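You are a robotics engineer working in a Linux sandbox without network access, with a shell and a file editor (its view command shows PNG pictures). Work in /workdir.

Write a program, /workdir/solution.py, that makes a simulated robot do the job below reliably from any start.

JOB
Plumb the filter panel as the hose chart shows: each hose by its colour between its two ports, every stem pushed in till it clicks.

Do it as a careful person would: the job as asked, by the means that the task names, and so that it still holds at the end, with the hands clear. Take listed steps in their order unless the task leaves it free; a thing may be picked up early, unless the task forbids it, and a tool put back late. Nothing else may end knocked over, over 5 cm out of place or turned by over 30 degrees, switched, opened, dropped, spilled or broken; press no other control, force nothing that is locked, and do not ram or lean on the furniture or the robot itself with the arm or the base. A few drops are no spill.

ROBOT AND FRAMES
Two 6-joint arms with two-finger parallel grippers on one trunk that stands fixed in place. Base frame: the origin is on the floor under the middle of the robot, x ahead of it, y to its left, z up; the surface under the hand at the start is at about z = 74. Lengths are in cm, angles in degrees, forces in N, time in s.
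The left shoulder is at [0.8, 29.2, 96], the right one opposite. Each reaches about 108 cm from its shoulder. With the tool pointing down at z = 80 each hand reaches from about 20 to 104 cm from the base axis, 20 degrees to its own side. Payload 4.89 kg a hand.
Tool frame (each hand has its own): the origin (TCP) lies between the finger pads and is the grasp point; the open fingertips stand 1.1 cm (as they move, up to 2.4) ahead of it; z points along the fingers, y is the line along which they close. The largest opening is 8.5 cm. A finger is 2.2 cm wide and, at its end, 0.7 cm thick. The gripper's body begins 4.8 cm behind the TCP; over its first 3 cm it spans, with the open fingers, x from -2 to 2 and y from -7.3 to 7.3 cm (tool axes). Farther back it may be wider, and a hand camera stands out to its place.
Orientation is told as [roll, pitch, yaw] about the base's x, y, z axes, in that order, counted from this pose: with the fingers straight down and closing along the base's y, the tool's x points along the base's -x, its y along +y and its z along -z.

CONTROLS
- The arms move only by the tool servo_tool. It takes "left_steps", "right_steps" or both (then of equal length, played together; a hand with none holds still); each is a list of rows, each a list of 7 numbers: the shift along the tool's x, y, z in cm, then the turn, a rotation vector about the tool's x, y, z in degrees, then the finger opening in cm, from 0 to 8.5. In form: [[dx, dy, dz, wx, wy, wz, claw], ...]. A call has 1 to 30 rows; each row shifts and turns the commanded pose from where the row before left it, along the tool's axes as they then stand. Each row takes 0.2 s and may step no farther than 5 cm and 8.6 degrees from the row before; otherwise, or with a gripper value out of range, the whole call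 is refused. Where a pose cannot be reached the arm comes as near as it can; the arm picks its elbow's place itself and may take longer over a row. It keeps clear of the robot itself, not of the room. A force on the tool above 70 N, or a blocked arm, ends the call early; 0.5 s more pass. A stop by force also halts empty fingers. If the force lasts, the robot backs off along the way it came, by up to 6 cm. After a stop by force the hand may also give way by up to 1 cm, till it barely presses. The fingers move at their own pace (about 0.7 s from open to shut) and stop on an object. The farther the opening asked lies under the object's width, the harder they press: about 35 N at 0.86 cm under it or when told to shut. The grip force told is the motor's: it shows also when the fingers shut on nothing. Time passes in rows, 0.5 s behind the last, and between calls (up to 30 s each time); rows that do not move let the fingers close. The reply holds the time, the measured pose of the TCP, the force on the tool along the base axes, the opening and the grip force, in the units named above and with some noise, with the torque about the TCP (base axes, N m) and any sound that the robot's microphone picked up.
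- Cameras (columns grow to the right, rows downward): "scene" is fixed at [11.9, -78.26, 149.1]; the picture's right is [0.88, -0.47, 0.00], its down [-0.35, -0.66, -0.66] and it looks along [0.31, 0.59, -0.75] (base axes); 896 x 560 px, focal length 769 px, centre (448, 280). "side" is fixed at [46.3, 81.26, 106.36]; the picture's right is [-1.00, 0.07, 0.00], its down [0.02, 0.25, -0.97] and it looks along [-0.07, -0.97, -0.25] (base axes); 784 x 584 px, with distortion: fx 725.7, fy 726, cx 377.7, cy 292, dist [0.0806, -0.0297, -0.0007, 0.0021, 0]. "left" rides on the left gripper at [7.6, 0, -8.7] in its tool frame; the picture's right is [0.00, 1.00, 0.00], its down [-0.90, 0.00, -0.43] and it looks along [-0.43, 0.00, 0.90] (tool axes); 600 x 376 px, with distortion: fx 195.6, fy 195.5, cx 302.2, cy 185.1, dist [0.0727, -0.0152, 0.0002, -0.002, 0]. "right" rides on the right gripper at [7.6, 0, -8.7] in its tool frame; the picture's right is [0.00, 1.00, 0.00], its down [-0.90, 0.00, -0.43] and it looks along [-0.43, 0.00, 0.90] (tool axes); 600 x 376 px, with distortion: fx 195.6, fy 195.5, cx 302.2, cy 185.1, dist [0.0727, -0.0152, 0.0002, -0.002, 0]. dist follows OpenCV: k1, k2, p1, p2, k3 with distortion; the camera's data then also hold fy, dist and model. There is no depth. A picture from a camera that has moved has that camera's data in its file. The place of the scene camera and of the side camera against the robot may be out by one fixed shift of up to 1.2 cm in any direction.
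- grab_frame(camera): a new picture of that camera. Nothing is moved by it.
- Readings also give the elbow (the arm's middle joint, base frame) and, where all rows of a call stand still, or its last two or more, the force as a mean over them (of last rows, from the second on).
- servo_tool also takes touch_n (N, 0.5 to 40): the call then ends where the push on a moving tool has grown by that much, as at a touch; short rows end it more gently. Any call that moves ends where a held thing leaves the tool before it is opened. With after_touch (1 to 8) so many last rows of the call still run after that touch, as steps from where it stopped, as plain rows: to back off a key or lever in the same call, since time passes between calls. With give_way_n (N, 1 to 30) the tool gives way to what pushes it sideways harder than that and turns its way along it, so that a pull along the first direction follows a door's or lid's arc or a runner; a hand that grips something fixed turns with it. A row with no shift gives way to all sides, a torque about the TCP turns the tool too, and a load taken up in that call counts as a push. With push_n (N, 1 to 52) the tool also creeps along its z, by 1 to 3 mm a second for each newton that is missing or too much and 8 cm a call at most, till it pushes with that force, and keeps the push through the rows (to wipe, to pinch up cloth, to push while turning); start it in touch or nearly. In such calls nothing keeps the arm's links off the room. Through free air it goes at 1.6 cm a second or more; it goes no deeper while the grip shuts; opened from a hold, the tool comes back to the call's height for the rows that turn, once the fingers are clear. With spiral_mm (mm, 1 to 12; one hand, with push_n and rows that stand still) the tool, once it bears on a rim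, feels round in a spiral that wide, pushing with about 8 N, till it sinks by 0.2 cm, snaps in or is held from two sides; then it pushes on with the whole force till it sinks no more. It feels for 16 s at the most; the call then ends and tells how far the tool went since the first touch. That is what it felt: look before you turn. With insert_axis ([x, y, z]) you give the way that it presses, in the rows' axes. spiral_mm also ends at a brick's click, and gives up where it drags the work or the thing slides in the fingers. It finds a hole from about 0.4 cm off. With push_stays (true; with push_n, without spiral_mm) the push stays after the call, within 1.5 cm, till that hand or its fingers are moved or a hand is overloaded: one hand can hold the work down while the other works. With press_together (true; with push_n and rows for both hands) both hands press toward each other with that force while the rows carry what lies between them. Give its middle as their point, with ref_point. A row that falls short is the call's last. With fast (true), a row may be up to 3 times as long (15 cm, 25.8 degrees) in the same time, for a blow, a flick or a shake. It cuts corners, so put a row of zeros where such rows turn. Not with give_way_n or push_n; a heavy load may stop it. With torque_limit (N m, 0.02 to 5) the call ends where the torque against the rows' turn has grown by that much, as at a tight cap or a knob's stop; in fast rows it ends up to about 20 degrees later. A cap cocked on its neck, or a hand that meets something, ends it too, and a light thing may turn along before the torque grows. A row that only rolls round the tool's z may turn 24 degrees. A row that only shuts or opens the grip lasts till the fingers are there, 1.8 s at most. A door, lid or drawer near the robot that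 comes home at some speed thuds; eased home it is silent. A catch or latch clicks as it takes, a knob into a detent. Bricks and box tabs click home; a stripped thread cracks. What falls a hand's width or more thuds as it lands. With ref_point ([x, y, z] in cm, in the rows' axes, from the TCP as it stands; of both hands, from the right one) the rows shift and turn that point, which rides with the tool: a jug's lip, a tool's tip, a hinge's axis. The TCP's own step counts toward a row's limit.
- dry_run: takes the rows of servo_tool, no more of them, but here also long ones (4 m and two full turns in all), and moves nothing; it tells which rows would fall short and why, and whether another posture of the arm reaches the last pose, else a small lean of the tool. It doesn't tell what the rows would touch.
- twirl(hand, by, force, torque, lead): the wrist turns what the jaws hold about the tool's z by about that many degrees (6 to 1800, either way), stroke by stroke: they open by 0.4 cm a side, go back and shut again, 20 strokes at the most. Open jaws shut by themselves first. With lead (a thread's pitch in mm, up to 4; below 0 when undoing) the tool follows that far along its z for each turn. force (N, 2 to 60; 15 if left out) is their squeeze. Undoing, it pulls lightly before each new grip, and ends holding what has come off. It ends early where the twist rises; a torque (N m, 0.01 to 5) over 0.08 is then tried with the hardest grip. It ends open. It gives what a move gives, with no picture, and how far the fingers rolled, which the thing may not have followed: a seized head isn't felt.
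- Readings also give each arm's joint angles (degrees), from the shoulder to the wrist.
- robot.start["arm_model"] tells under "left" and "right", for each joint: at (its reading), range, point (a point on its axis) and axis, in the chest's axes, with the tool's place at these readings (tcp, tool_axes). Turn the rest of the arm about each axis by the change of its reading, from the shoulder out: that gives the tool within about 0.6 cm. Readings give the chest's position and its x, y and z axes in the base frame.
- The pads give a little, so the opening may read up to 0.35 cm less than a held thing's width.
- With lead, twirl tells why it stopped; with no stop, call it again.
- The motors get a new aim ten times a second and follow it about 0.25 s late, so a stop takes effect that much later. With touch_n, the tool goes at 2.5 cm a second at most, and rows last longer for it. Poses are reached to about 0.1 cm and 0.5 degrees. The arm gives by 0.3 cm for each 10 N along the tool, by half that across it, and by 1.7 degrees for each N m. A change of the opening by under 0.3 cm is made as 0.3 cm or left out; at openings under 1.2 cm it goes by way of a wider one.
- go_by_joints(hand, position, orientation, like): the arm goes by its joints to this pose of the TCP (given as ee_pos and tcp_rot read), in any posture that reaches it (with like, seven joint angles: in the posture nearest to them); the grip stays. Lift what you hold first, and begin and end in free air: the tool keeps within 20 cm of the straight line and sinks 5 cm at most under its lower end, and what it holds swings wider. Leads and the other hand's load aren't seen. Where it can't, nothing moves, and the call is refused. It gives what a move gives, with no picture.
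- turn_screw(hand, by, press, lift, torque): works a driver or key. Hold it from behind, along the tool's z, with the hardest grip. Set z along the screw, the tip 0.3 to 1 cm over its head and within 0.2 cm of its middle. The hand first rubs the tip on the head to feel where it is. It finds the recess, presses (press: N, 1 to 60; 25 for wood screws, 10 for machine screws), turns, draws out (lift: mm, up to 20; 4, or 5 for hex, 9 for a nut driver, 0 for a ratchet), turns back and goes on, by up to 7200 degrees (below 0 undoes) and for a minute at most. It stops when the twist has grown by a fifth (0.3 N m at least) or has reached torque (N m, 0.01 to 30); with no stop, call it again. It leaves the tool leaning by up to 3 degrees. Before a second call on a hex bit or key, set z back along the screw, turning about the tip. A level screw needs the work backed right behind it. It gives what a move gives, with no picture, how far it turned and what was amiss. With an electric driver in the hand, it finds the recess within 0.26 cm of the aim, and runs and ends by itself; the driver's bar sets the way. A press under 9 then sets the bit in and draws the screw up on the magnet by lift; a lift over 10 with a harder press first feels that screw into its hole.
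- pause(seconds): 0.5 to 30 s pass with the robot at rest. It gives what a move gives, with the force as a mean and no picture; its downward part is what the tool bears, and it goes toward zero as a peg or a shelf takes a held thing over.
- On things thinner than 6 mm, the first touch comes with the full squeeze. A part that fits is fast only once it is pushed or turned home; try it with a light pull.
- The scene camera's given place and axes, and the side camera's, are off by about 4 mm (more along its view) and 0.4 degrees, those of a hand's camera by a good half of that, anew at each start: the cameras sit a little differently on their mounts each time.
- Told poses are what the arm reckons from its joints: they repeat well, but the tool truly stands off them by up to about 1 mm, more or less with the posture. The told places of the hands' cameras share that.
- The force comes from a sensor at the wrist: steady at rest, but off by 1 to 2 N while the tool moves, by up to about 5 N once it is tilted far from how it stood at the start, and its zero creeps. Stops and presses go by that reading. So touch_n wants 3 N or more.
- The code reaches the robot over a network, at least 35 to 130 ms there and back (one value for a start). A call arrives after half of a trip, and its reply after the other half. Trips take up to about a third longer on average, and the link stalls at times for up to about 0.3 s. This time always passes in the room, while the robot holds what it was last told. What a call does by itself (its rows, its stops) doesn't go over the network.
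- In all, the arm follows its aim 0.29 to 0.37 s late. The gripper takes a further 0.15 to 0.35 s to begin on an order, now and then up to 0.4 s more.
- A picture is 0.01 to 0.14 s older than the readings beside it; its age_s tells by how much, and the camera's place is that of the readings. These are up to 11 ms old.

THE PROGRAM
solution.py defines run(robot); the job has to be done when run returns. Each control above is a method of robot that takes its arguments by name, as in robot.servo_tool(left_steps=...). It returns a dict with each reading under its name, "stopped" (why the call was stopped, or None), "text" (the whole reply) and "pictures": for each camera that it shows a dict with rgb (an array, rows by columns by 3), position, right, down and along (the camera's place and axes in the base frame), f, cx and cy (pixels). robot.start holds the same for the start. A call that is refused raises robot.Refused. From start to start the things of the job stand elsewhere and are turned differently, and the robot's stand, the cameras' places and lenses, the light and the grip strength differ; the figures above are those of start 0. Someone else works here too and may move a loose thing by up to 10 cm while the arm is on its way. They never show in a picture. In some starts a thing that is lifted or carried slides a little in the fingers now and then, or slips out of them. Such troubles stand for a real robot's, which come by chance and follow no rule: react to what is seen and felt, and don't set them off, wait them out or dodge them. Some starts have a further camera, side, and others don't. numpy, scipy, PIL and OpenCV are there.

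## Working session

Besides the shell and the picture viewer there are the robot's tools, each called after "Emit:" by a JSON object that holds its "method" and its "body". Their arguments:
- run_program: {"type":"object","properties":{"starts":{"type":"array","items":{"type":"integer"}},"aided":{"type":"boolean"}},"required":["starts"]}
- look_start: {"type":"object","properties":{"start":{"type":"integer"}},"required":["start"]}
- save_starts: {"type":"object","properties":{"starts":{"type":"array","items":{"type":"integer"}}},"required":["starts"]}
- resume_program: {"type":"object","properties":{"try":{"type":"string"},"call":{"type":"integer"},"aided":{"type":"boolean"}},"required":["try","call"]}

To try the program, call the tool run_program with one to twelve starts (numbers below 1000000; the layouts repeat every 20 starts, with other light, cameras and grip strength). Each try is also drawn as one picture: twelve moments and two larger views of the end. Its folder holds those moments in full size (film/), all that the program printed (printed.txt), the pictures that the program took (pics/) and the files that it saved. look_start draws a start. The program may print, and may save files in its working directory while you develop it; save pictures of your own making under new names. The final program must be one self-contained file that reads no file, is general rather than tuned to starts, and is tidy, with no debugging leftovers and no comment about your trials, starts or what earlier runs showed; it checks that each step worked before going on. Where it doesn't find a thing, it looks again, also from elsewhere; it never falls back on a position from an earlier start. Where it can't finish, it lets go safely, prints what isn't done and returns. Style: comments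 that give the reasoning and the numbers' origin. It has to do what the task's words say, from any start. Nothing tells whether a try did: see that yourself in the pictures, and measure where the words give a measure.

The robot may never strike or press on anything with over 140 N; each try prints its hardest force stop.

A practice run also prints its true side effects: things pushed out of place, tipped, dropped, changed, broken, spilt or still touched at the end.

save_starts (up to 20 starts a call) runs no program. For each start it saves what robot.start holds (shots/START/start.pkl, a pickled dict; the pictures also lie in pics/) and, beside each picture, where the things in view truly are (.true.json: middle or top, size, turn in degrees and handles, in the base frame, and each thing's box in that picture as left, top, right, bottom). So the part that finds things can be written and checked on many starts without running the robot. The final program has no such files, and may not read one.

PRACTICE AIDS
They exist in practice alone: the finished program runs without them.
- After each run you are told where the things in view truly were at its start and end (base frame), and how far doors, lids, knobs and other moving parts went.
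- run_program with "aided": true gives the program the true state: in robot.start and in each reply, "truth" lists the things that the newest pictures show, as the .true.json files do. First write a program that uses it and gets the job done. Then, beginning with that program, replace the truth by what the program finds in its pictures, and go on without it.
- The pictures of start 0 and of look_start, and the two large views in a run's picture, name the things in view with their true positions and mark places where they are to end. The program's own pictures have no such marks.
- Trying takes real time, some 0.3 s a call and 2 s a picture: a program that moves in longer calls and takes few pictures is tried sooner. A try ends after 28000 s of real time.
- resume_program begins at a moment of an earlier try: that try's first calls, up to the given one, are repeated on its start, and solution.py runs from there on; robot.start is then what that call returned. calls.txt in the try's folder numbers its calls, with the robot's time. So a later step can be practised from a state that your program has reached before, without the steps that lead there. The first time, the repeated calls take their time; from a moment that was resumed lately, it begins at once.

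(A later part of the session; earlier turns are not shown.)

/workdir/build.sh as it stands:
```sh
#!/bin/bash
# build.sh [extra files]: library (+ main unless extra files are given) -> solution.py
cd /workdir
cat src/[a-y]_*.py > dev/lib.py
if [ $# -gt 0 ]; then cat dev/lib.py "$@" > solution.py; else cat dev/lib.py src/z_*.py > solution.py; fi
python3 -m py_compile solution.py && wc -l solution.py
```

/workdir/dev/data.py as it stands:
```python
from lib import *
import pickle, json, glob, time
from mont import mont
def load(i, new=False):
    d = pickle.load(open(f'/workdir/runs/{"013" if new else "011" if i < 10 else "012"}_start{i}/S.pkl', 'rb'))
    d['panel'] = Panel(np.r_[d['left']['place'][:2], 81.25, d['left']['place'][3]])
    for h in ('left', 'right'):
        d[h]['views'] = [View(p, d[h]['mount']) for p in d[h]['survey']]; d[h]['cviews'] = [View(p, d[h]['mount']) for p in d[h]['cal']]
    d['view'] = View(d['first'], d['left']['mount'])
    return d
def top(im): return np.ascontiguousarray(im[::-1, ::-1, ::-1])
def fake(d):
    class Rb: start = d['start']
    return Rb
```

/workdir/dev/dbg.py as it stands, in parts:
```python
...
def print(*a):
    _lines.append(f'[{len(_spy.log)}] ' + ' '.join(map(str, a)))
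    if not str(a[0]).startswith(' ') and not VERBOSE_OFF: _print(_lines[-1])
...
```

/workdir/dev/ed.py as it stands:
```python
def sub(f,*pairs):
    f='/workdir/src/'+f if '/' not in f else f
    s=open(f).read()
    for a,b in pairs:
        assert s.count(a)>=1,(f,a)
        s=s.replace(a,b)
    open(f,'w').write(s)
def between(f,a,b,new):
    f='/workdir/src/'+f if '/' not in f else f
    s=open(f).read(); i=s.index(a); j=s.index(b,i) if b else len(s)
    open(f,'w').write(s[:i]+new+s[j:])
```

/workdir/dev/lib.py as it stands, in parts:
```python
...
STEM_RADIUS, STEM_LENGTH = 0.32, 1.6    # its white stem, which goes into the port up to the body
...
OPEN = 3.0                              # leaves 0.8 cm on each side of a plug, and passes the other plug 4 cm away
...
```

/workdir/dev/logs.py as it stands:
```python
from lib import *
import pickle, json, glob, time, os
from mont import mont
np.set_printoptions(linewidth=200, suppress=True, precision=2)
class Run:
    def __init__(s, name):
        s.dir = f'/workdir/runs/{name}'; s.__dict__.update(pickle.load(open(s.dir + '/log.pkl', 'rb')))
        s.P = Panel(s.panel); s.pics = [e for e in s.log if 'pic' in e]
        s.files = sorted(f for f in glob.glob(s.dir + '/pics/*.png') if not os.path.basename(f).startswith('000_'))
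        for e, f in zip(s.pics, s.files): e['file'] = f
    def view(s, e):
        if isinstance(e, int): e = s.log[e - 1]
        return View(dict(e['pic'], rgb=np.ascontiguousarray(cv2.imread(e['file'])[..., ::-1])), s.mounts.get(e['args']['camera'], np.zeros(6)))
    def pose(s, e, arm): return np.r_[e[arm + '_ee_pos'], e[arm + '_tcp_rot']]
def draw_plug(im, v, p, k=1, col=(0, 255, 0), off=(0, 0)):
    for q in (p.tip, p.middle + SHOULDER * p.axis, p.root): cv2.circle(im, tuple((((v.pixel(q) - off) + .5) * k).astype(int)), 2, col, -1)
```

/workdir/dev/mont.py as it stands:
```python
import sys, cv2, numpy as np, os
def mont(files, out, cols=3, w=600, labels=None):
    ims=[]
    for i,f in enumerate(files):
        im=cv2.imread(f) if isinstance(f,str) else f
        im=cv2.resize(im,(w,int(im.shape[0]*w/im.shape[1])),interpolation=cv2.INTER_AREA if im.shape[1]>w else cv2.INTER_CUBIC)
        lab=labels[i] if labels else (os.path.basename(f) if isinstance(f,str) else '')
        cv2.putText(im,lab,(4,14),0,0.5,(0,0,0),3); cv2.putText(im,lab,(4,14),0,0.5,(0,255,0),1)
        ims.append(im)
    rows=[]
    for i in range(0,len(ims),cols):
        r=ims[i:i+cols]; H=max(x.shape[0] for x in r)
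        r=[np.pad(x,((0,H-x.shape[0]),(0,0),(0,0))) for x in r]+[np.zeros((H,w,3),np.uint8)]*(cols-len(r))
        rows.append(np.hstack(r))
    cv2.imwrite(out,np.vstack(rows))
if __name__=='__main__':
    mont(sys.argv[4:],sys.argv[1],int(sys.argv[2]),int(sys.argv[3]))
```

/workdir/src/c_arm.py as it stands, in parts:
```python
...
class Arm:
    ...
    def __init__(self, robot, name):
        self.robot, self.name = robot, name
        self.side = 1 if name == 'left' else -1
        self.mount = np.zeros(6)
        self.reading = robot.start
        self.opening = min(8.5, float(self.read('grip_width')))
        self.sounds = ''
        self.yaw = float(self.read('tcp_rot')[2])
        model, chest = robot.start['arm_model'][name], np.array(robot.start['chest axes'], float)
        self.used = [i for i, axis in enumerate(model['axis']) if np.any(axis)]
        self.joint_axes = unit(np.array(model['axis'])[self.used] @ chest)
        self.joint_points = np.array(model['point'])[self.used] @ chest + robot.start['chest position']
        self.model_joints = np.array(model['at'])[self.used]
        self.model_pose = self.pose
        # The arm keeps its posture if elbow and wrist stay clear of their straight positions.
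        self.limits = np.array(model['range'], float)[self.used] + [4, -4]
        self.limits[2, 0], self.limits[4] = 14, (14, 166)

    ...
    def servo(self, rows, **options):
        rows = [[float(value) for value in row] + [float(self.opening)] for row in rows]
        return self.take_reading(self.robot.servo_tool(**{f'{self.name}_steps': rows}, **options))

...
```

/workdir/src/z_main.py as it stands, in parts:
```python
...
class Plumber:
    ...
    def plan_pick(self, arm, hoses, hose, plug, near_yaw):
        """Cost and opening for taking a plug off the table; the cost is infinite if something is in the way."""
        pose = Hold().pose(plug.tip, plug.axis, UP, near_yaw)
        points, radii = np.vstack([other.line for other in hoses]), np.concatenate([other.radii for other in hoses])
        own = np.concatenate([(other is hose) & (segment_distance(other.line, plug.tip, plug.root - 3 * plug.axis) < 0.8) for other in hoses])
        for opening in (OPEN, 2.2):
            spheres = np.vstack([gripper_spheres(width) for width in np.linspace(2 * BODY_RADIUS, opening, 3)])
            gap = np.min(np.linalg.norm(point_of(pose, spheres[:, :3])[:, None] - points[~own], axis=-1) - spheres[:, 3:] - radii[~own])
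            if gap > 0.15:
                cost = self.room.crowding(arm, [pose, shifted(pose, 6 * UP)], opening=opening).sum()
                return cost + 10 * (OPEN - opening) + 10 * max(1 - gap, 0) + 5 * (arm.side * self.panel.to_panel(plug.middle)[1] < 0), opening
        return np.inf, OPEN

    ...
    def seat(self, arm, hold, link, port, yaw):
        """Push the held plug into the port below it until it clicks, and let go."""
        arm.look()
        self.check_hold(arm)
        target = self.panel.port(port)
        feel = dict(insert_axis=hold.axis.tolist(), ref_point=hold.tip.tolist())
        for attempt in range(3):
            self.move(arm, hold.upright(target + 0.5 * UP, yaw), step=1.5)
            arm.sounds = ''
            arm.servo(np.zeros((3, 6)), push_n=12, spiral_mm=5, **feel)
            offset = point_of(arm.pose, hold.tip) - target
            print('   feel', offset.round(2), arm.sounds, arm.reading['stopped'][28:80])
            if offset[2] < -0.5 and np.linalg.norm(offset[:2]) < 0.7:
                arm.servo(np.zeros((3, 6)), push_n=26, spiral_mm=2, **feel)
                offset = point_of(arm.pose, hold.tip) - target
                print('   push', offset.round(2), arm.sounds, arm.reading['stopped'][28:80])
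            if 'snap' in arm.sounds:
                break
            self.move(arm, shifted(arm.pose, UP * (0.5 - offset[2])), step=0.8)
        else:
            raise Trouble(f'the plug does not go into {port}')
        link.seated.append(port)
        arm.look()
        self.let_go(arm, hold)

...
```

Emit:
{"method": "run_program", "body": {"starts": [0,13], "aided": true}}

```text
start 0: the program ran to its end; ended at 99 s after 48 calls; force stops 0; side effects: ro red0 hose b is still touched; picture: runs/016_start0/film.png
truly, at the start (base frame, cm): red hose middle [33.3, 30.3, 74.4]; red hose plug middle [30.8, 21.5, 74.7], turned 4.0 degrees; red hose plug middle [34.8, 21.3, 74.7], turned 173.0 degrees; yellow hose middle [40.6, 25.2, 74.4]; yellow hose plug middle [38.5, 16.3, 74.7], turned 5.0 degrees; yellow hose plug middle [42.5, 16.3, 74.7], turned 174.0 degrees; yellow hose middle [51.3, 30.3, 74.4]; yellow hose plug middle [47.6, 22.0, 74.7], turned -5.0 degrees; yellow hose plug middle [51.5, 21.2, 74.7], turned 163.0 degrees; yellow hose middle [65.6, 23.7, 74.4]; yellow hose plug middle [65.1, 14.5, 74.7], turned 15.0 degrees; yellow hose plug middle [69.0, 15.2, 74.7], turned -176.0 degrees; blue hose middle [32.4, -48.6, 74.4]; blue hose plug middle [32.4, -39.4, 74.7], turned 7.0 degrees; blue hose plug middle [36.3, -40.3, 74.7], turned 139.0 degrees; blue hose middle [47.0, -49.9, 74.4]
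truly, at the end (base frame, cm): red hose middle [41.3, 7.7, 90.0]; red hose plug middle [41.3, 7.9, 80.3], turned 94.0 degrees; red hose plug middle [38.2, 7.9, 82.2], turned 94.0 degrees; yellow hose middle [40.6, 25.2, 74.4]; yellow hose plug middle [38.5, 16.3, 74.7], turned 5.0 degrees; yellow hose plug middle [42.5, 16.3, 74.7], turned 174.0 degrees; yellow hose middle [51.3, 30.3, 74.4]; yellow hose plug middle [47.6, 22.0, 74.7], turned -5.0 degrees; yellow hose plug middle [51.5, 21.2, 74.7], turned 163.0 degrees; yellow hose middle [65.6, 23.7, 74.4]; yellow hose plug middle [65.1, 14.5, 74.7], turned 15.0 degrees; yellow hose plug middle [69.0, 15.2, 74.7], turned -176.0 degrees; blue hose middle [32.4, -48.6, 74.4]; blue hose plug middle [32.4, -39.4, 74.7], turned 7.0 degrees; blue hose plug middle [36.3, -40.3, 74.7], turned 139.0 degrees; blue hose middle [47.0, -49.9, 74.4]
CRASH 48 TypeError("'NoneType' object is not subscriptable")
real 84

start 13: the program ran to its end; ended at 103 s after 44 calls; force stops 0; side effects: ro red0 hose a is still touched; picture: runs/016_start13/film.png
truly, at the start (base frame, cm): red hose middle [62.4, 38.2, 74.4]; red hose plug middle [59.1, 29.7, 74.7], turned -2.0 degrees; red hose plug middle [63.1, 29.1, 74.7], turned 167.0 degrees; yellow hose middle [73.3, 38.9, 74.4]; yellow hose plug middle [68.9, 30.9, 74.7], turned -10.0 degrees; yellow hose plug middle [72.8, 29.8, 74.7], turned 159.0 degrees; yellow hose middle [79.7, 36.6, 74.4]; yellow hose plug middle [77.8, 27.8, 74.7], turned 177.0 degrees; yellow hose plug middle [81.8, 27.6, 74.7], turned 174.0 degrees; yellow hose middle [86.7, 40.1, 74.4]; yellow hose plug middle [86.6, 30.9, 74.7], turned 17.0 degrees; yellow hose plug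 middle [90.5, 31.9, 74.7], turned -172.0 degrees; blue hose middle [59.9, -36.9, 74.4]; blue hose plug middle [57.0, -28.3, 74.7], turned 26.0 degrees; blue hose plug middle [60.9, -27.9, 74.7], turned 157.0 degrees; blue hose middle [75.6, -37.6, 74.4]
truly, at the end (base frame, cm): red hose middle [73.4, 18.4, 90.0]; red hose plug middle [76.5, 18.5, 82.3], turned 91.0 degrees; red hose plug middle [73.5, 18.4, 80.4], turned 90.0 degrees; yellow hose middle [73.3, 38.9, 74.4]; yellow hose plug middle [68.9, 30.9, 74.7], turned -10.0 degrees; yellow hose plug middle [72.8, 29.8, 74.7], turned 159.0 degrees; yellow hose middle [79.7, 36.6, 74.4]; yellow hose plug middle [77.8, 27.8, 74.7], turned 177.0 degrees; yellow hose plug middle [81.8, 27.6, 74.7], turned 174.0 degrees; yellow hose middle [86.7, 40.1, 74.4]; yellow hose plug middle [86.6, 30.9, 74.7], turned 17.0 degrees; yellow hose plug middle [90.5, 31.9, 74.7], turned -172.0 degrees; blue hose middle [59.9, -36.9, 74.4]; blue hose plug middle [57.0, -28.3, 74.7], turned 26.0 degrees; blue hose plug middle [60.9, -27.9, 74.7], turned 157.0 degrees; blue hose middle [75.6, -37.6, 74.4]
CRASH 44 TypeError("'NoneType' object is not subscriptable")
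real 87
```

```bash
cd /workdir/dev && cat >> logs.py <<'E'
def show(name, a=0, b=None, skip=('look_round',)):
    r = Run(name)
    for e in r.log[a - 1 if a else 0:b]:
        if any(k in e['chain'] for k in skip): continue
        if 'pic' in e: print(e['n'], e['chain'][-30:], os.path.basename(e['file']), [(t['centre'], t['tilt']) for t in e.get('truth', []) if 'plug' in t['name'] and t['centre'][2] > 75.5][:6]); continue
        h = [k for k in e['args'] if k.endswith('_steps')][0][:-6]
        o = {k: v for k, v in e['args'].items() if k in ('push_n', 'spiral_mm', 'touch_n')}
        print(e['n'], e['chain'][-30:], h[0], len(e['args'][h + '_steps']), o or '', f"t={e['t']:.1f}", r.pose(e, h), 'F', np.round(e[h + '_ft_force']), 'w', e[h + '_grip_width'], e.get('heard') or '', (e['stopped'] or '')[28:110])
if __name__ == '__main__':
    import sys; show(sys.argv[1], *map(int, sys.argv[2:]))
E
grep -v '^ ' ../runs/016_start0/lines.txt; python3 logs.py 016_start0 35; python3 logs.py 016_start13 40
```

```text
[22]  ## red hose FEED - SEDIMENT IN 41
[34]  first 4 13 left [34.7 21.3 74.8] 3.0 FEED -87 1.0
[47]    feel [ 0.13 -0.02 -1.22]   : it sank and bears again, or is held from two sides
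Traceback (most recent call last):
TypeError: 'NoneType' object is not subscriptable

35 first_end/pick/grip l 1  t=59.9 [55.28 17.33 90.32 -0.1   8.   92.8 ] F [-0.  0. -0.] w 2.97  
36 first_end/pick/go l 7  t=62.1 [34.83 23.54 81.49 -0.2  57.9  87.  ] F [ 1. -1. -0.] w 2.97  
37 first_end/pick/look 045_left.png []
38 first_end/pick l 5  t=64.2 [34.75 23.51 76.41  0.5  57.   88.1 ] F [ 1.  0. -0.] w 2.97  
39 st_end/pick/close_on_plug/grip l 1  t=65.8 [34.74 23.51 76.41  0.5  56.9  88.1 ] F [ 1. -0. -0.] w 1.43  
40 st_end/pick/close_on_plug/look 049_left.png []
41 first_end l 4  t=67.6 [34.7  23.5  85.39  0.6  56.9  88.1 ] F [ 1. -0. -1.] w 1.43  
42 first_end/go l 27  t=73.9 [ 34.53  20.86  90.02   0.4  -32.8  -87.  ] F [ 1.  0. -1.] w 1.43  
43 first_end/look 053_left.png [([37.8, 19.1, 86.0], 10), ([34.6, 19.2, 87.8], 1)]
44 first_end/go l 3  t=75.5 [ 37.93   9.6   91.65  -0.1  -33.2  -87.3 ] F [ 0.  0. -1.] w 1.43  
45 first_end/seat/look 055_left.png [([41.1, 7.6, 87.6], 11), ([38.0, 7.9, 89.5], 1)]
46 first_end/seat l 4  t=77.3 [ 37.98   9.62  86.08  -0.1  -33.2  -87.3 ] F [0. 1. 0.] w 1.43  
47 first_end/seat l 3 {'push_n': 12, 'spiral_mm': 5} t=81.2 [ 38.17   9.64  84.35   0.1  -33.8  -87.5 ] F [ 1. -0.  1.] w 1.43  : it sank and bears again, or is held from two sides; the commanded pose is now th
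48 first_end/seat l 3 {'push_n': 26, 'spiral_mm': 2} t=98.7 [ 38.21   9.65  84.26   0.5  -33.9  -88.7 ] F [4. 1. 5.] w 1.43  
40 first_end/go l 5  t=76.7 [ 76.48  20.27  91.5    0.   -33.   -88.1 ] F [ 0. -1. -2.] w 1.43  
41 first_end/seat/look 050_left.png [([76.5, 18.5, 89.2], 2), ([73.3, 18.4, 87.4], 10)]
42 first_end/seat l 4  t=79.2 [ 76.64  20.14  86.03  -0.1  -33.   -88.1 ] F [ 0. -0. -2.] w 1.43  
43 first_end/seat l 3 {'push_n': 12, 'spiral_mm': 5} t=85.5 [ 76.62  20.43  84.6   -0.5  -32.8  -88.  ] F [ 0. -1. -1.] w 1.43  : it sank and bears again, or is held from two sides; the commanded pose is now th
44 first_end/seat l 3 {'push_n': 26, 'spiral_mm': 2} t=102.8 [ 76.54  20.38  84.49   0.6  -33.2  -89.  ] F [-3. -3.  6.] w 1.43  
```

```bash
cd /workdir/dev && python3 - <<'E'
from ed import *
sub('z_main.py',("arm.servo(np.zeros((3, 6)), push_n=26, spiral_mm=2, **feel)","arm.servo(np.zeros((9, 6)), push_n=26, **feel)"),
("arm.reading['stopped'][28:80]","(arm.reading['stopped'] or '')[28:80]"),
("return cost + 10 * (OPEN - opening)","return cost + ((pose[5] - near_yaw) / 90) ** 2 + 10 * (OPEN - opening)"))
E
cd .. && ./build.sh src/z_main.py dev/dbg.py
```

```text
1138 solution.py
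```

Emit:
{"method": "run_program", "body": {"starts": [0,13], "aided": true}}

```text
start 0: the program ran to its end; ended at 64 s after 38 calls; force stops 0; side effects: none; picture: runs/017_start0/film.png
truly, at the start (base frame, cm): red hose middle [33.3, 30.3, 74.4]; red hose plug middle [30.8, 21.5, 74.7], turned 4.0 degrees; red hose plug middle [34.8, 21.3, 74.7], turned 173.0 degrees; yellow hose middle [40.6, 25.2, 74.4]; yellow hose plug middle [38.5, 16.3, 74.7], turned 5.0 degrees; yellow hose plug middle [42.5, 16.3, 74.7], turned 174.0 degrees; yellow hose middle [51.3, 30.3, 74.4]; yellow hose plug middle [47.6, 22.0, 74.7], turned -5.0 degrees; yellow hose plug middle [51.5, 21.2, 74.7], turned 163.0 degrees; yellow hose middle [65.6, 23.7, 74.4]; yellow hose plug middle [65.1, 14.5, 74.7], turned 15.0 degrees; yellow hose plug middle [69.0, 15.2, 74.7], turned -176.0 degrees; blue hose middle [32.4, -48.6, 74.4]; blue hose plug middle [32.4, -39.4, 74.7], turned 7.0 degrees; blue hose plug middle [36.3, -40.3, 74.7], turned 139.0 degrees; blue hose middle [47.0, -49.9, 74.4]
truly, at the end (base frame, cm): red hose middle [33.3, 30.3, 74.4]; red hose plug middle [30.8, 21.5, 74.7], turned 4.0 degrees; red hose plug middle [34.8, 21.3, 74.7], turned 173.0 degrees; yellow hose middle [40.6, 25.2, 74.4]; yellow hose plug middle [38.5, 16.3, 74.7], turned 5.0 degrees; yellow hose plug middle [42.5, 16.3, 74.7], turned 174.0 degrees; yellow hose middle [51.3, 30.3, 74.4]; yellow hose plug middle [47.6, 22.0, 74.7], turned -5.0 degrees; yellow hose plug middle [51.5, 21.2, 74.7], turned 163.0 degrees; yellow hose middle [65.6, 23.7, 74.4]; yellow hose plug middle [65.1, 14.5, 74.7], turned 15.0 degrees; yellow hose plug middle [69.0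, 15.2, 74.7], turned -176.0 degrees; blue hose middle [32.4, -48.6, 74.4]; blue hose plug middle [32.4, -39.4, 74.7], turned 7.0 degrees; blue hose plug middle [36.3, -40.3, 74.7], turned 139.0 degrees; blue hose middle [47.0, -49.9, 74.4]
CRASH 38 Trouble('the left arm did not get through: it fell short')
real 44

start 13: the program ran to its end; ended at 85 s after 47 calls; force stops 0; side effects: none; picture: runs/017_start13/film.png
truly, at the start (base frame, cm): red hose middle [62.4, 38.2, 74.4]; red hose plug middle [59.1, 29.7, 74.7], turned -2.0 degrees; red hose plug middle [63.1, 29.1, 74.7], turned 167.0 degrees; yellow hose middle [73.3, 38.9, 74.4]; yellow hose plug middle [68.9, 30.9, 74.7], turned -10.0 degrees; yellow hose plug middle [72.8, 29.8, 74.7], turned 159.0 degrees; yellow hose middle [79.7, 36.6, 74.4]; yellow hose plug middle [77.8, 27.8, 74.7], turned 177.0 degrees; yellow hose plug middle [81.8, 27.6, 74.7], turned 174.0 degrees; yellow hose middle [86.7, 40.1, 74.4]; yellow hose plug middle [86.6, 30.9, 74.7], turned 17.0 degrees; yellow hose plug middle [90.5, 31.9, 74.7], turned -172.0 degrees; blue hose middle [59.9, -36.9, 74.4]; blue hose plug middle [57.0, -28.3, 74.7], turned 26.0 degrees; blue hose plug middle [60.9, -27.9, 74.7], turned 157.0 degrees; blue hose middle [75.6, -37.6, 74.4]
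truly, at the end (base frame, cm): red hose middle [73.6, 18.0, 89.5]; red hose plug middle [73.7, 18.0, 79.9], turned -73.0 degrees; red hose plug middle [76.6, 18.5, 81.7], turned -73.0 degrees; yellow hose middle [73.3, 38.9, 74.4]; yellow hose plug middle [68.9, 30.9, 74.7], turned -10.0 degrees; yellow hose plug middle [72.8, 29.8, 74.7], turned 159.0 degrees; yellow hose middle [79.7, 36.6, 74.4]; yellow hose plug middle [77.8, 27.8, 74.7], turned 177.0 degrees; yellow hose plug middle [81.8, 27.6, 74.7], turned 174.0 degrees; yellow hose middle [86.7, 40.1, 74.4]; yellow hose plug middle [86.6, 30.9, 74.7], turned 17.0 degrees; yellow hose plug middle [90.5, 31.9, 74.7], turned -172.0 degrees; blue hose middle [59.9, -36.9, 74.4]; blue hose plug middle [57.0, -28.3, 74.7], turned 26.0 degrees; blue hose plug middle [60.9, -27.9, 74.7], turned 157.0 degrees; blue hose middle [75.6, -37.6, 74.4]
CRASH 47 Trouble('the left arm did not get through: it fell short')
real 65
```

```bash
cd /workdir/dev && grep -v '^ ' ../runs/017_start0/lines.txt; python3 logs.py 017_start0 35; grep -v '^ ' ../runs/017_start13/lines.txt; python3 logs.py 017_start13 38; python3 - <<'E'
from logs import *
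for n in (0,13):
    r=Run(f'017_start{n}')
    for e in r.log[-3:]:
        if 'left_joint angles' in e: print(e['chain'],len(e['args']['left_steps']),r.pose(e,'left'),e['left_joint angles'],[ (k,v) for k,v in e.items() if k not in('args','truth','chain') and not k.startswith(('left','right','chest'))])
    print(np.array(r.log[-1]['args']['left_steps']).sum(0))
E
tail -3 ../runs/017_start0/calls.txt | cut -c1-600
```

```text
[22]  ## red hose FEED - SEDIMENT IN 42
[34]  first 4 13 left [30.7 21.5 74.8] 3.0 FEED 78 -1.0
Traceback (most recent call last):
<run_path>.Trouble: the left arm did not get through: it fell short

35 first_end/pick/grip l 1  t=60.1 [55.26 17.33 90.34  0.    8.2  92.9 ] F [ 0.  0. -0.] w 2.97  
36 first_end/pick/go l 7  t=62.4 [30.93 23.81 81.44 -0.5  58.   86.2 ] F [ 1. -0.  0.] w 2.97  
37 first_end/pick/look 046_left.png []
38 first_end/pick l 5  t=64.3 [30.86 23.7  77.93  0.6  56.9  87.2 ] F [ 1. -0.  0.] w 2.97  
[18]  ## red hose FEED - SEDIMENT IN 38
[30]  first 4 13 left [63.1 29.3 74.8] 3.0 FEED 107 1.0
[43]    feel [-0.01 -0.03 -1.08]   : it sank and bears again, or is held from two sides
[44]    push [ 0.01 -0.04 -1.6 ]   snap 
Traceback (most recent call last):
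<run_path>.Trouble: the left arm did not get through: it fell short

38 first_end/go l 13  t=69.4 [ 63.23  25.61  90.04  -0.6  -33.   107.3 ] F [-0.  2.  0.] w 1.43  
39 first_end/look 049_left.png [([59.7, 26.9, 85.9], 11), ([62.7, 27.3, 87.7], 1)]
40 first_end/go l 4  t=71.2 [ 77.13  16.97  91.45   0.1  -32.8  107.1 ] F [-0.  2.  1.] w 1.43  
41 first_end/seat/look 051_left.png [([73.0, 18.6, 87.3], 9), ([76.6, 18.6, 89.2], 1)]
42 first_end/seat l 4  t=72.9 [ 77.13  16.98  86.07   0.1  -32.8  107.1 ] F [0. 1. 1.] w 1.43  
43 first_end/seat l 3 {'push_n': 12, 'spiral_mm': 5} t=77.8 [ 77.14  16.88  84.47   0.4  -33.4  106.9 ] F [1. 1. 2.] w 1.43  : it sank and bears again, or is held from two sides; the commanded pose is now th
44 first_end/seat l 9 {'push_n': 26} t=80.4 [ 77.16  16.81  83.92   0.1  -34.2  107.2 ] F [-6.  4. 26.] w 1.43 snap 
45 first_end/seat/look 056_left.png [([73.7, 18.0, 79.9], 11), ([76.6, 18.5, 81.7], 0)]
46 first_end/seat/let_go/grip l 1  t=82.9 [ 77.15  16.81  83.93   0.   -34.3  107.3 ] F [0. 1. 1.] w 3.0  
47 first_end/seat/let_go l 5  t=84.6 [ 78.47  12.6   86.78   0.4  -33.5  107.  ] F [-0.  2.  1.] w 3.0  
first_end/pick/go 7 [30.93 23.81 81.44 -0.5  58.   86.2 ] [-35.8, 3.5, 0.0, 157.4, 115.7, 48.8, 32.8] [('stopped', None), ('t', 62.4), ('call', 'servo_tool'), ('n', 36), ('real', 1798364690.1413424)]
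first_end/pick 5 [30.86 23.7  77.93  0.6  56.9  87.2 ] [-35.0, 15.0, 0.0, 158.8, 130.2, 49.1, 34.8] [('stopped', None), ('t', 64.3), ('call', 'servo_tool'), ('n', 38), ('real', 1798364691.6248555)]
[-4.16  0.09  2.84  0.17 -1.   -0.42 15.  ]
first_end/seat/let_go/grip 1 [ 77.15  16.81  83.93   0.   -34.3  107.3 ] [17.8, 58.5, 0.0, 47.2, 84.3, 117.4, 130.3] [('stopped', None), ('t', 82.9), ('call', 'servo_tool'), ('n', 46), ('real', 1798364712.1701207)]
first_end/seat/let_go 5 [ 78.47  12.6   86.78   0.4  -33.5  107.  ] [20.0, 63.6, 0.0, 32.5, 74.1, 115.9, 132.3] [('stopped', None), ('t', 84.6), ('call', 'servo_tool'), ('n', 47), ('real', 1798364713.0791183)]
[ 1.52  0.   -5.76  0.    0.    0.   15.  ]
36 62.4 s servo_tool
37 62.5 s grab_frame
38 64.3 s servo_tool
```

```bash
cd /workdir && cat > solution.py <<'E'
def run(robot):
    rows=[[0.304,0,-1.152,0,0,0,3.0]]*5
    r=robot.dry_run(left_steps=rows); print({k:v for k,v in r.items() if k!='pictures'})
    r=robot.servo_tool(left_steps=rows); print(r['left_ee_pos'], r['text'][-200:])
    r=robot.pause(seconds=1); print(r['left_ee_pos'])
    r=robot.dry_run(left_steps=[[0,0,-10,0,0,0,3.0],[0,0,-30,0,0,0,3.0],[0,0,30,0,0,0,3.0]]); print({k:v for k,v in r.items() if k!='pictures'})
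E
```

```text
(no output)
```

Emit:
{"method": "resume_program", "body": {"try": "017_start13", "call": 46}}

```text
start 13: the program ran to its end; ended at 87 s after 4 calls; force stops 0; side effects: none; picture: runs/018_start13/film.png
truly, at the start (base frame, cm): red hose middle [62.4, 38.2, 74.4]; red hose plug middle [59.1, 29.7, 74.7], turned -2.0 degrees; red hose plug middle [63.1, 29.1, 74.7], turned 167.0 degrees; yellow hose middle [73.3, 38.9, 74.4]; yellow hose plug middle [68.9, 30.9, 74.7], turned -10.0 degrees; yellow hose plug middle [72.8, 29.8, 74.7], turned 159.0 degrees; yellow hose middle [79.7, 36.6, 74.4]; yellow hose plug middle [77.8, 27.8, 74.7], turned 177.0 degrees; yellow hose plug middle [81.8, 27.6, 74.7], turned 174.0 degrees; yellow hose middle [86.7, 40.1, 74.4]; yellow hose plug middle [86.6, 30.9, 74.7], turned 17.0 degrees; yellow hose plug middle [90.5, 31.9, 74.7], turned -172.0 degrees; blue hose middle [59.9, -36.9, 74.4]; blue hose plug middle [57.0, -28.3, 74.7], turned 26.0 degrees; blue hose plug middle [60.9, -27.9, 74.7], turned 157.0 degrees; blue hose middle [75.6, -37.6, 74.4]
truly, at the end (base frame, cm): red hose middle [73.6, 18.0, 89.5]; red hose plug middle [73.7, 18.0, 79.9], turned -73.0 degrees; red hose plug middle [76.6, 18.5, 81.7], turned -73.0 degrees; yellow hose middle [73.3, 38.9, 74.4]; yellow hose plug middle [68.9, 30.9, 74.7], turned -10.0 degrees; yellow hose plug middle [72.8, 29.8, 74.7], turned 159.0 degrees; yellow hose middle [79.7, 36.6, 74.4]; yellow hose plug middle [77.8, 27.8, 74.7], turned 177.0 degrees; yellow hose plug middle [81.8, 27.6, 74.7], turned 174.0 degrees; yellow hose middle [86.7, 40.1, 74.4]; yellow hose plug middle [86.6, 30.9, 74.7], turned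 17.0 degrees; yellow hose plug middle [90.5, 31.9, 74.7], turned -172.0 degrees; blue hose middle [59.9, -36.9, 74.4]; blue hose plug middle [57.0, -28.3, 74.7], turned 26.0 degrees; blue hose plug middle [60.9, -27.9, 74.7], turned 157.0 degrees; blue hose middle [75.6, -37.6, 74.4]
{'stopped': None, 'text': 'every row is in reach', 'every row is in reach': ''}
[78.42, 12.65, 86.81] lbow: [-2.31, -33.11, 136.71]
left joints allow a turn about the tool's z of: [300.0, -40.0]
chest position: [-0.01, -0.0, 95.98]
chest axes: [[1.0, 0.0, 0.0001], [0.0, 1.0, 0.0], [-0.0001, 0.0, 1.0]]
[78.43, 12.67, 86.8]
{'stopped': None, 'text': 'left hand would fall short: row 1, 2, 3 (row 1: joint 3 at its end (1 is at the shoulder); short by 4.1 cm and 0.0 degrees; no clear posture reaches the last pose from here; it does with the tool turned by [7.0, -24.0, -16.0] degrees about the base axes)', 'left hand would fall short': 'row 1, 2, 3 (row 1: joint 3 at its end (1 is at the shoulder); short by 4.1 cm and 0.0 degrees; no clear posture reaches the last pose from here; it does with the tool turned by [7.0, -24.0, -16.0] degrees about the base axes)'}
```

```bash
cd /workdir && cat > solution.py <<'E'
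def run(robot):
    def s(r): print(r['left_ee_pos'], r['left_tcp_rot'], r['left_ft_force'], r['left_grip_width'], r['stopped'], r.get('heard'))
    s(robot.start)
    s(robot.pause(seconds=1))
    s(robot.servo_tool(left_steps=[[0,0,0,0,0,0,0]]))
    s(robot.servo_tool(left_steps=[[0,0,0,0,0,0,3.0]]))
    s(robot.pause(seconds=1))
    for i in range(4): s(robot.servo_tool(left_steps=[[-0.28,0,-0.413,0,0,0,3.0]]))
E
```

```text
(no output)
```

Emit:
{"method": "resume_program", "body": {"try": "017_start13", "call": 44}}

```text
start 13: the program ran to its end; ended at 91 s after 8 calls; force stops 0; side effects: none; picture: runs/019_start13/film.png
truly, at the start (base frame, cm): red hose middle [62.4, 38.2, 74.4]; red hose plug middle [59.1, 29.7, 74.7], turned -2.0 degrees; red hose plug middle [63.1, 29.1, 74.7], turned 167.0 degrees; yellow hose middle [73.3, 38.9, 74.4]; yellow hose plug middle [68.9, 30.9, 74.7], turned -10.0 degrees; yellow hose plug middle [72.8, 29.8, 74.7], turned 159.0 degrees; yellow hose middle [79.7, 36.6, 74.4]; yellow hose plug middle [77.8, 27.8, 74.7], turned 177.0 degrees; yellow hose plug middle [81.8, 27.6, 74.7], turned 174.0 degrees; yellow hose middle [86.7, 40.1, 74.4]; yellow hose plug middle [86.6, 30.9, 74.7], turned 17.0 degrees; yellow hose plug middle [90.5, 31.9, 74.7], turned -172.0 degrees; blue hose middle [59.9, -36.9, 74.4]; blue hose plug middle [57.0, -28.3, 74.7], turned 26.0 degrees; blue hose plug middle [60.9, -27.9, 74.7], turned 157.0 degrees; blue hose middle [75.6, -37.6, 74.4]
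truly, at the end (base frame, cm): red hose middle [73.6, 18.0, 89.5]; red hose plug middle [73.7, 18.0, 79.9], turned -73.0 degrees; red hose plug middle [76.6, 18.5, 81.7], turned -73.0 degrees; yellow hose middle [73.3, 38.9, 74.4]; yellow hose plug middle [68.9, 30.9, 74.7], turned -10.0 degrees; yellow hose plug middle [72.8, 29.8, 74.7], turned 159.0 degrees; yellow hose middle [79.7, 36.6, 74.4]; yellow hose plug middle [77.8, 27.8, 74.7], turned 177.0 degrees; yellow hose plug middle [81.8, 27.6, 74.7], turned 174.0 degrees; yellow hose middle [86.7, 40.1, 74.4]; yellow hose plug middle [86.6, 30.9, 74.7], turned 17.0 degrees; yellow hose plug middle [90.5, 31.9, 74.7], turned -172.0 degrees; blue hose middle [59.9, -36.9, 74.4]; blue hose plug middle [57.0, -28.3, 74.7], turned 26.0 degrees; blue hose plug middle [60.9, -27.9, 74.7], turned 157.0 degrees; blue hose middle [75.6, -37.6, 74.4]
[77.14, 16.81, 83.96] [0.1, -34.2, 107.2] [-5.9, 3.8, 26.5] 1.43 None snap
[77.14, 16.81, 83.96] [0.1, -34.2, 107.2] [-5.7, 4.1, 26.4] 1.43 None None
[77.14, 16.81, 83.96] [0.1, -34.2, 107.2] [-5.7, 3.7, 26.6] 1.43 None None
[77.13, 16.81, 83.97] [0.0, -34.3, 107.2] [0.0, 1.2, 1.3] 3.0 None None
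[77.13, 16.81, 83.97] [0.0, -34.3, 107.2] [-0.3, 1.4, 1.3] 3.0 None None
[77.12, 16.89, 83.33] [0.4, -33.5, 107.0] [0.6, 1.0, 1.2] 3.0 None None
[77.13, 16.93, 83.76] [0.4, -33.5, 107.0] [0.0, 0.9, 0.7] 3.0 None None
[77.11, 16.92, 84.34] [0.4, -33.5, 107.0] [0.2, 0.7, 0.7] 3.0 None None
[77.13, 16.92, 84.79] [0.3, -33.4, 107.1] [0.0, 1.0, 0.7] 3.0 None None
```

```bash
cd /workdir && cat > solution.py <<'E'
def run(robot):
    print(robot.start.keys())
    print(robot.dry_run(left_steps=[[-4.16/5,0.09/5,2.84/5,0,0,0,3.0]]*5)['text'])
E
cd dev; python3 -c "
from data import *
d=load(0,True); m=d['start']['arm_model']
for h in m: print(h, m[h]['range'], m[h]['point'], m[h]['at'])"
```

```text
left [[-170.0, 170.0], [-95.0, 112.0], [0.0, 0.0], [2.0, 164.0], [-66.0, 273.0], [-170.0, 170.0], [-175.0, 175.0]] [[6.0, 42.0, 0.0], [0.82, 29.21, 0.0], [0.82, 29.21, 0.0], [14.97, 37.61, 41.32], [51.04, 23.02, 36.52], [46.27, 11.25, 36.52], [55.54, 7.49, 26.52]] [22.03, 13.55, 0.0, 83.48, 97.03, 89.98, 22.06]
right [[-170.0, 170.0], [-95.0, 112.0], [0.0, 0.0], [2.0, 164.0], [-66.0, 273.0], [-170.0, 170.0], [-175.0, 175.0]] [[6.0, -42.0, 0.0], [8.61, -28.45, 0.0], [8.61, -28.45, 0.0], [6.55, -41.39, 42.5], [43.34, -48.48, 30.97], [45.75, -36.01, 30.97], [55.57, -37.92, 20.98]] [-10.91, 0.58, 0.0, 106.52, 107.15, 90.05, -10.92]
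```

Emit:
{"method": "resume_program", "body": {"try": "017_start0", "call": 36}}

```text
start 0: the program ran to its end; ended at 63 s after 1 calls; force stops 0; side effects: none; picture: runs/020_start0/film.png
truly, at the start (base frame, cm): red hose middle [33.3, 30.3, 74.4]; red hose plug middle [30.8, 21.5, 74.7], turned 4.0 degrees; red hose plug middle [34.8, 21.3, 74.7], turned 173.0 degrees; yellow hose middle [40.6, 25.2, 74.4]; yellow hose plug middle [38.5, 16.3, 74.7], turned 5.0 degrees; yellow hose plug middle [42.5, 16.3, 74.7], turned 174.0 degrees; yellow hose middle [51.3, 30.3, 74.4]; yellow hose plug middle [47.6, 22.0, 74.7], turned -5.0 degrees; yellow hose plug middle [51.5, 21.2, 74.7], turned 163.0 degrees; yellow hose middle [65.6, 23.7, 74.4]; yellow hose plug middle [65.1, 14.5, 74.7], turned 15.0 degrees; yellow hose plug middle [69.0, 15.2, 74.7], turned -176.0 degrees; blue hose middle [32.4, -48.6, 74.4]; blue hose plug middle [32.4, -39.4, 74.7], turned 7.0 degrees; blue hose plug middle [36.3, -40.3, 74.7], turned 139.0 degrees; blue hose middle [47.0, -49.9, 74.4]
truly, at the end (base frame, cm): red hose middle [33.3, 30.3, 74.4]; red hose plug middle [30.8, 21.5, 74.7], turned 4.0 degrees; red hose plug middle [34.8, 21.3, 74.7], turned 173.0 degrees; yellow hose middle [40.6, 25.2, 74.4]; yellow hose plug middle [38.5, 16.3, 74.7], turned 5.0 degrees; yellow hose plug middle [42.5, 16.3, 74.7], turned 174.0 degrees; yellow hose middle [51.3, 30.3, 74.4]; yellow hose plug middle [47.6, 22.0, 74.7], turned -5.0 degrees; yellow hose plug middle [51.5, 21.2, 74.7], turned 163.0 degrees; yellow hose middle [65.6, 23.7, 74.4]; yellow hose plug middle [65.1, 14.5, 74.7], turned 15.0 degrees; yellow hose plug middle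 [69.0, 15.2, 74.7], turned -176.0 degrees; blue hose middle [32.4, -48.6, 74.4]; blue hose plug middle [32.4, -39.4, 74.7], turned 7.0 degrees; blue hose plug middle [36.3, -40.3, 74.7], turned 139.0 degrees; blue hose middle [47.0, -49.9, 74.4]
dict_keys(['stopped', 'text', 't', 'left_ee_pos', 'left_tcp_rot', 'left_ft_force', 'left_ft_torque', 'left_grip_width', 'left_gripper_force', 'left_joint angles', 'left_elbow', 'right_ee_pos', 'right_tcp_rot', 'right_ft_force', 'right_ft_torque', 'right_grip_width', 'right_gripper_force', 'right_joint angles', 'right_elbow', "left joints allow a turn about the tool's z of", 'chest position', 'chest axes', 'pictures', 'arm_model'])
every row is in reach
```

```bash
cd /workdir && cat > solution.py <<'E'
def run(robot):
    def s(r): print(r['left_ee_pos'], r['left_tcp_rot'], r['left_ft_force'], r['left_joint angles'], r['stopped'], r['t'])
    r=robot.servo_tool(left_steps=[[-4.16/5,0.09/5,2.84/5,0,0,0,3.0]]*5); s(r); print(r['text'][-330:])
    s(robot.pause(seconds=1))
    print(robot.dry_run(left_steps=[[-0.83,0,0.57,0,0,0,3.0]])['text'])
    r=robot.servo_tool(left_steps=[[-0.83,0,0.57,0,0,0,3.0]]); s(r); print(r['text'][-330:])
    robot.grab_frame(camera='side')
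E
```

```text
(no output)
```

Emit:
{"method": "resume_program", "body": {"try": "017_start0", "call": 36}}

```text
start 0: the program ran to its end; ended at 67 s after 5 calls; force stops 1, the hardest at 70 N; side effects: none; picture: runs/021_start0/film.png
truly, at the start (base frame, cm): red hose middle [33.3, 30.3, 74.4]; red hose plug middle [30.8, 21.5, 74.7], turned 4.0 degrees; red hose plug middle [34.8, 21.3, 74.7], turned 173.0 degrees; yellow hose middle [40.6, 25.2, 74.4]; yellow hose plug middle [38.5, 16.3, 74.7], turned 5.0 degrees; yellow hose plug middle [42.5, 16.3, 74.7], turned 174.0 degrees; yellow hose middle [51.3, 30.3, 74.4]; yellow hose plug middle [47.6, 22.0, 74.7], turned -5.0 degrees; yellow hose plug middle [51.5, 21.2, 74.7], turned 163.0 degrees; yellow hose middle [65.6, 23.7, 74.4]; yellow hose plug middle [65.1, 14.5, 74.7], turned 15.0 degrees; yellow hose plug middle [69.0, 15.2, 74.7], turned -176.0 degrees; blue hose middle [32.4, -48.6, 74.4]; blue hose plug middle [32.4, -39.4, 74.7], turned 7.0 degrees; blue hose plug middle [36.3, -40.3, 74.7], turned 139.0 degrees; blue hose middle [47.0, -49.9, 74.4]
truly, at the end (base frame, cm): red hose middle [33.3, 30.3, 74.4]; red hose plug middle [30.8, 21.5, 74.7], turned 4.0 degrees; red hose plug middle [34.8, 21.3, 74.7], turned 173.0 degrees; yellow hose middle [40.6, 25.2, 74.4]; yellow hose plug middle [38.5, 16.3, 74.7], turned 5.0 degrees; yellow hose plug middle [42.5, 16.3, 74.7], turned 174.0 degrees; yellow hose middle [51.3, 30.3, 74.4]; yellow hose plug middle [47.6, 22.0, 74.7], turned -5.0 degrees; yellow hose plug middle [51.5, 21.2, 74.7], turned 163.0 degrees; yellow hose middle [65.6, 23.7, 74.4]; yellow hose plug middle [65.1, 14.5, 74.7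], turned 15.0 degrees; yellow hose plug middle [69.0, 15.2, 74.7], turned -176.0 degrees; blue hose middle [32.4, -48.6, 74.4]; blue hose plug middle [32.4, -39.4, 74.7], turned 7.0 degrees; blue hose plug middle [36.3, -40.3, 74.7], turned 139.0 degrees; blue hose middle [47.0, -49.9, 74.4]
[30.81, 23.56, 76.46] [-0.2, 57.9, 86.2] [1.1, -0.2, -0.4] [-35.2, 21.3, 0.0, 158.8, 135.1, 48.7, 33.3] None 64.2
01]
right_grip_width: 8.53
right_gripper_force: 0.0
right_joint angles: [-44.0, -16.7, 0.0, 107.5, 90.6, 89.9, -43.8]
right_elbow: [-2.3, -32.99, 136.71]
left joints allow a turn about the tool's z of: [200.0, -140.0]
chest position: [0.02, 0.0, 96.02]
chest axes: [[1.0, 0.0, -0.0001], [0.0, 1.0, -0.0001], [0.0001, 0.0001, 1.0]]
[30.8, 23.56, 76.46] [-0.2, 57.8, 86.2] [1.2, -0.3, -0.1] [-35.2, 21.3, 0.0, 158.8, 135.1, 48.7, 33.4] None 65.9
every row is in reach
[30.79, 23.58, 76.18] [-0.1, 57.9, 86.2] [0.4, -0.3, 0.9] [-35.2, 22.3, 0.0, 158.7, 136.1, 48.8, 33.4] stopped in row 1 (left hand): the force on the tool passed its limit at 70 N (the readings are from after the stop); the commanded pose is now the measured one 67.0
l's z of: [200.0, -140.0]
chest position: [0.01, -0.02, 96.02]
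chest axes: [[1.0, 0.0, 0.0], [0.0, 1.0, 0.0001], [0.0, -0.0001, 1.0]]
stops so far: 1, the hardest at 70 N
stopped in row 1 (left hand): the force on the tool passed its limit at 70 N (the readings are from after the stop); the commanded pose is now the measured one
```

```bash
cd /workdir/dev && python3 - <<'E'
from ed import *
sub('c_arm.py',("""        # The arm keeps its posture if elbow and wrist stay clear of their straight positions.
        self.limits = np.array(model['range'], float)[self.used] + [4, -4]
        self.limits[2, 0], self.limits[4] = 14, (14, 166)""","""        # The joints stop about 5 degrees inside their ranges, and the arm keeps its posture only if elbow and wrist
        # stay clear of their straight positions.
        self.limits = np.array(model['range'], float)[self.used] + [10, -10]
        self.limits[2, 0], self.limits[4] = 20, (16, 164)"""))
sub('z_main.py',("arm.servo(np.zeros((9, 6)), push_n=26, **feel)","arm.servo([np.r_[0.15 * hold.axis, 0, 0, 0]] * int((offset[2] + STEM_LENGTH + 1.6) / 0.15), touch_n=24)"))
E
cd .. && ./build.sh src/z_main.py dev/dbg.py
```

```text
1139 solution.py
```

Emit:
{"method": "run_program", "body": {"starts": [0,13], "aided": true}}

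```text
start 0: the program ran to its end; ended at 102 s after 60 calls; force stops 0; side effects: ro red0 hose is still touched; picture: runs/022_start0/film.png
truly, at the start (base frame, cm): red hose middle [33.3, 30.3, 74.4]; red hose plug middle [30.8, 21.5, 74.7], turned 4.0 degrees; red hose plug middle [34.8, 21.3, 74.7], turned 173.0 degrees; yellow hose middle [40.6, 25.2, 74.4]; yellow hose plug middle [38.5, 16.3, 74.7], turned 5.0 degrees; yellow hose plug middle [42.5, 16.3, 74.7], turned 174.0 degrees; yellow hose middle [51.3, 30.3, 74.4]; yellow hose plug middle [47.6, 22.0, 74.7], turned -5.0 degrees; yellow hose plug middle [51.5, 21.2, 74.7], turned 163.0 degrees; yellow hose middle [65.6, 23.7, 74.4]; yellow hose plug middle [65.1, 14.5, 74.7], turned 15.0 degrees; yellow hose plug middle [69.0, 15.2, 74.7], turned -176.0 degrees; blue hose middle [32.4, -48.6, 74.4]; blue hose plug middle [32.4, -39.4, 74.7], turned 7.0 degrees; blue hose plug middle [36.3, -40.3, 74.7], turned 139.0 degrees; blue hose middle [47.0, -49.9, 74.4]
truly, at the end (base frame, cm): red hose middle [42.2, 7.4, 88.6]; red hose plug middle [40.8, 8.1, 79.0], turned 117.0 degrees; red hose plug middle [38.2, 7.9, 81.7], turned 153.0 degrees; yellow hose middle [40.6, 25.2, 74.4]; yellow hose plug middle [38.5, 16.3, 74.7], turned 5.0 degrees; yellow hose plug middle [42.5, 16.3, 74.7], turned 174.0 degrees; yellow hose middle [51.3, 30.3, 74.4]; yellow hose plug middle [47.6, 22.0, 74.7], turned -5.0 degrees; yellow hose plug middle [51.5, 21.2, 74.7], turned 163.0 degrees; yellow hose middle [65.6, 23.7, 74.4]; yellow hose plug middle [65.1, 14.5, 74.7], turned 15.0 degrees; yellow hose plug middle [69.0, 15.2, 74.7], turned -176.0 degrees; blue hose middle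 [32.4, -48.6, 74.4]; blue hose plug middle [32.4, -39.4, 74.7], turned 7.0 degrees; blue hose plug middle [36.3, -40.3, 74.7], turned 139.0 degrees; blue hose middle [47.0, -49.9, 74.4]
CRASH 60 Trouble('the fingers are 0.0 cm apart, so they hold no plug')
real 95

start 13: the program ran to its end; ended at 94 s after 56 calls; force stops 0; side effects: none; picture: runs/022_start13/film.png
truly, at the start (base frame, cm): red hose middle [62.4, 38.2, 74.4]; red hose plug middle [59.1, 29.7, 74.7], turned -2.0 degrees; red hose plug middle [63.1, 29.1, 74.7], turned 167.0 degrees; yellow hose middle [73.3, 38.9, 74.4]; yellow hose plug middle [68.9, 30.9, 74.7], turned -10.0 degrees; yellow hose plug middle [72.8, 29.8, 74.7], turned 159.0 degrees; yellow hose middle [79.7, 36.6, 74.4]; yellow hose plug middle [77.8, 27.8, 74.7], turned 177.0 degrees; yellow hose plug middle [81.8, 27.6, 74.7], turned 174.0 degrees; yellow hose middle [86.7, 40.1, 74.4]; yellow hose plug middle [86.6, 30.9, 74.7], turned 17.0 degrees; yellow hose plug middle [90.5, 31.9, 74.7], turned -172.0 degrees; blue hose middle [59.9, -36.9, 74.4]; blue hose plug middle [57.0, -28.3, 74.7], turned 26.0 degrees; blue hose plug middle [60.9, -27.9, 74.7], turned 157.0 degrees; blue hose middle [75.6, -37.6, 74.4]
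truly, at the end (base frame, cm): red hose middle [73.7, 18.0, 89.5]; red hose plug middle [73.8, 17.9, 79.9], turned -73.0 degrees; red hose plug middle [76.6, 18.5, 81.7], turned -73.0 degrees; yellow hose middle [73.3, 38.9, 74.4]; yellow hose plug middle [68.9, 30.9, 74.7], turned -10.0 degrees; yellow hose plug middle [72.8, 29.8, 74.7], turned 159.0 degrees; yellow hose middle [79.7, 36.6, 74.4]; yellow hose plug middle [77.8, 27.8, 74.7], turned 177.0 degrees; yellow hose plug middle [81.8, 27.6, 74.7], turned 174.0 degrees; yellow hose middle [86.7, 40.1, 74.4]; yellow hose plug middle [86.6, 30.9, 74.7], turned 17.0 degrees; yellow hose plug middle [90.5, 31.9, 74.7], turned -172.0 degrees; blue hose middle [59.9, -36.9, 74.4]; blue hose plug middle [57.0, -28.3, 74.7], turned 26.0 degrees; blue hose plug middle [60.9, -27.9, 74.7], turned 157.0 degrees; blue hose middle [75.6, -37.6, 74.4]
CRASH 56 Trouble('the fingers are 0.0 cm apart, so they hold no plug')
real 87
```

```bash
cd /workdir/dev && for n in 0 13; do grep '^\[' ../runs/022_start$n/lines.txt; done; python3 logs.py 022_start0 47; python3 - <<'E'
from logs import *
ims=[]
for n in (0,13):
    r=Run(f'022_start{n}'); ims+=r.files[-4:]
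mont(ims,'../v/a.png',4,480)
E
```

```text
[22]  ## red hose FEED - SEDIMENT IN 41
[34]  first 4 15 left [34.7 21.3 74.8] 3.0 FEED -27 1.0
[47]    feel [ 0.06  0.02 -1.22]   : it sank and bears again, or is held from two sides
[48]    push [ 0.27  0.03 -2.23]   snap 
[55]  hanging left 2 [(np.float64(0.46), [2.06, -1.84, 3.3], 20), (np.float64(0.44), [1.03, -1.94, -2.38], 13), (np.float64(0.37), [-1.8, -0.57, 2.92], 7)]
[55]  second 2 [  22.  -27. -157.] -149.99999999999997
[18]  ## red hose FEED - SEDIMENT IN 37
[30]  first 4 13 left [63.1 29.2 74.8] 3.0 FEED 107 1.0
[43]    feel [ 0.1  -0.18 -1.14]   : it sank and bears again, or is held from two sides
[44]    push [ 0.09 -0.12 -1.64]   snap ): the force on the tool changed by as much as was a
[51]  hanging left 2 [(np.float64(0.66), [0.55, 1.84, -2.29], 18), (np.float64(0.58), [1.27, -0.09, -1.19], 34), (np.float64(0.48), [0.34, 0.32, -0.36], 12), (np.float64(0.34), [-0.81, 2.23, 4.27], 7)]
[51]  second 4 [-11. -34. -26.] 75.0
47 first_end/seat l 3 {'push_n': 12, 'spiral_mm': 5} t=80.9 [ 36.6    8.68  84.36   0.5  -33.6  -27.1 ] F [1. 1. 3.] w 1.43  : it sank and bears again, or is held from two sides; the commanded pose is now th
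48 first_end/seat l 13 {'touch_n': 24} t=84.3 [ 36.73   8.72  83.31   0.6  -34.8  -27.1 ] F [-2.  3. 24.] w 1.43 snap 
49 first_end/seat/look 060_left.png [([39.8, 10.3, 79.9], 11), ([38.2, 7.9, 81.7], 0)]
50 first_end/seat/let_go/grip l 1  t=86.8 [ 36.73   8.72  83.31   0.5  -34.9  -27.1 ] F [-0.  0.  1.] w 3.0  
51 first_end/seat/let_go l 5  t=88.7 [ 32.74  10.67  86.26   0.6  -33.5  -27.1 ] F [0. 1. 1.] w 3.0  
56 second_end/go l 6  t=98.5 [  43.33   12.44   89.27   22.2   -27.   -156.6 ] F [ 1. -0. -0.] w 3.0  
57 second_end/look 071_left.png [([40.3, 7.9, 79.3], 18), ([38.2, 7.9, 81.7], 0)]
58 second_end l 5  t=100.5 [  42.3    10.05   85.35   22.3   -25.6  -156.6 ] F [ 1.  1. -0.] w 3.0  
59 second_end/close_on_plug/grip l 1  t=102.1 [  42.28   10.05   85.35   22.3   -25.6  -156.6 ] F [ 1.  0. -0.] w 0.0  
60 second_end/close_on_plug/look 074_left.png [([40.8, 8.1, 79.0], 17), ([38.2, 7.9, 81.7], 0)]
```

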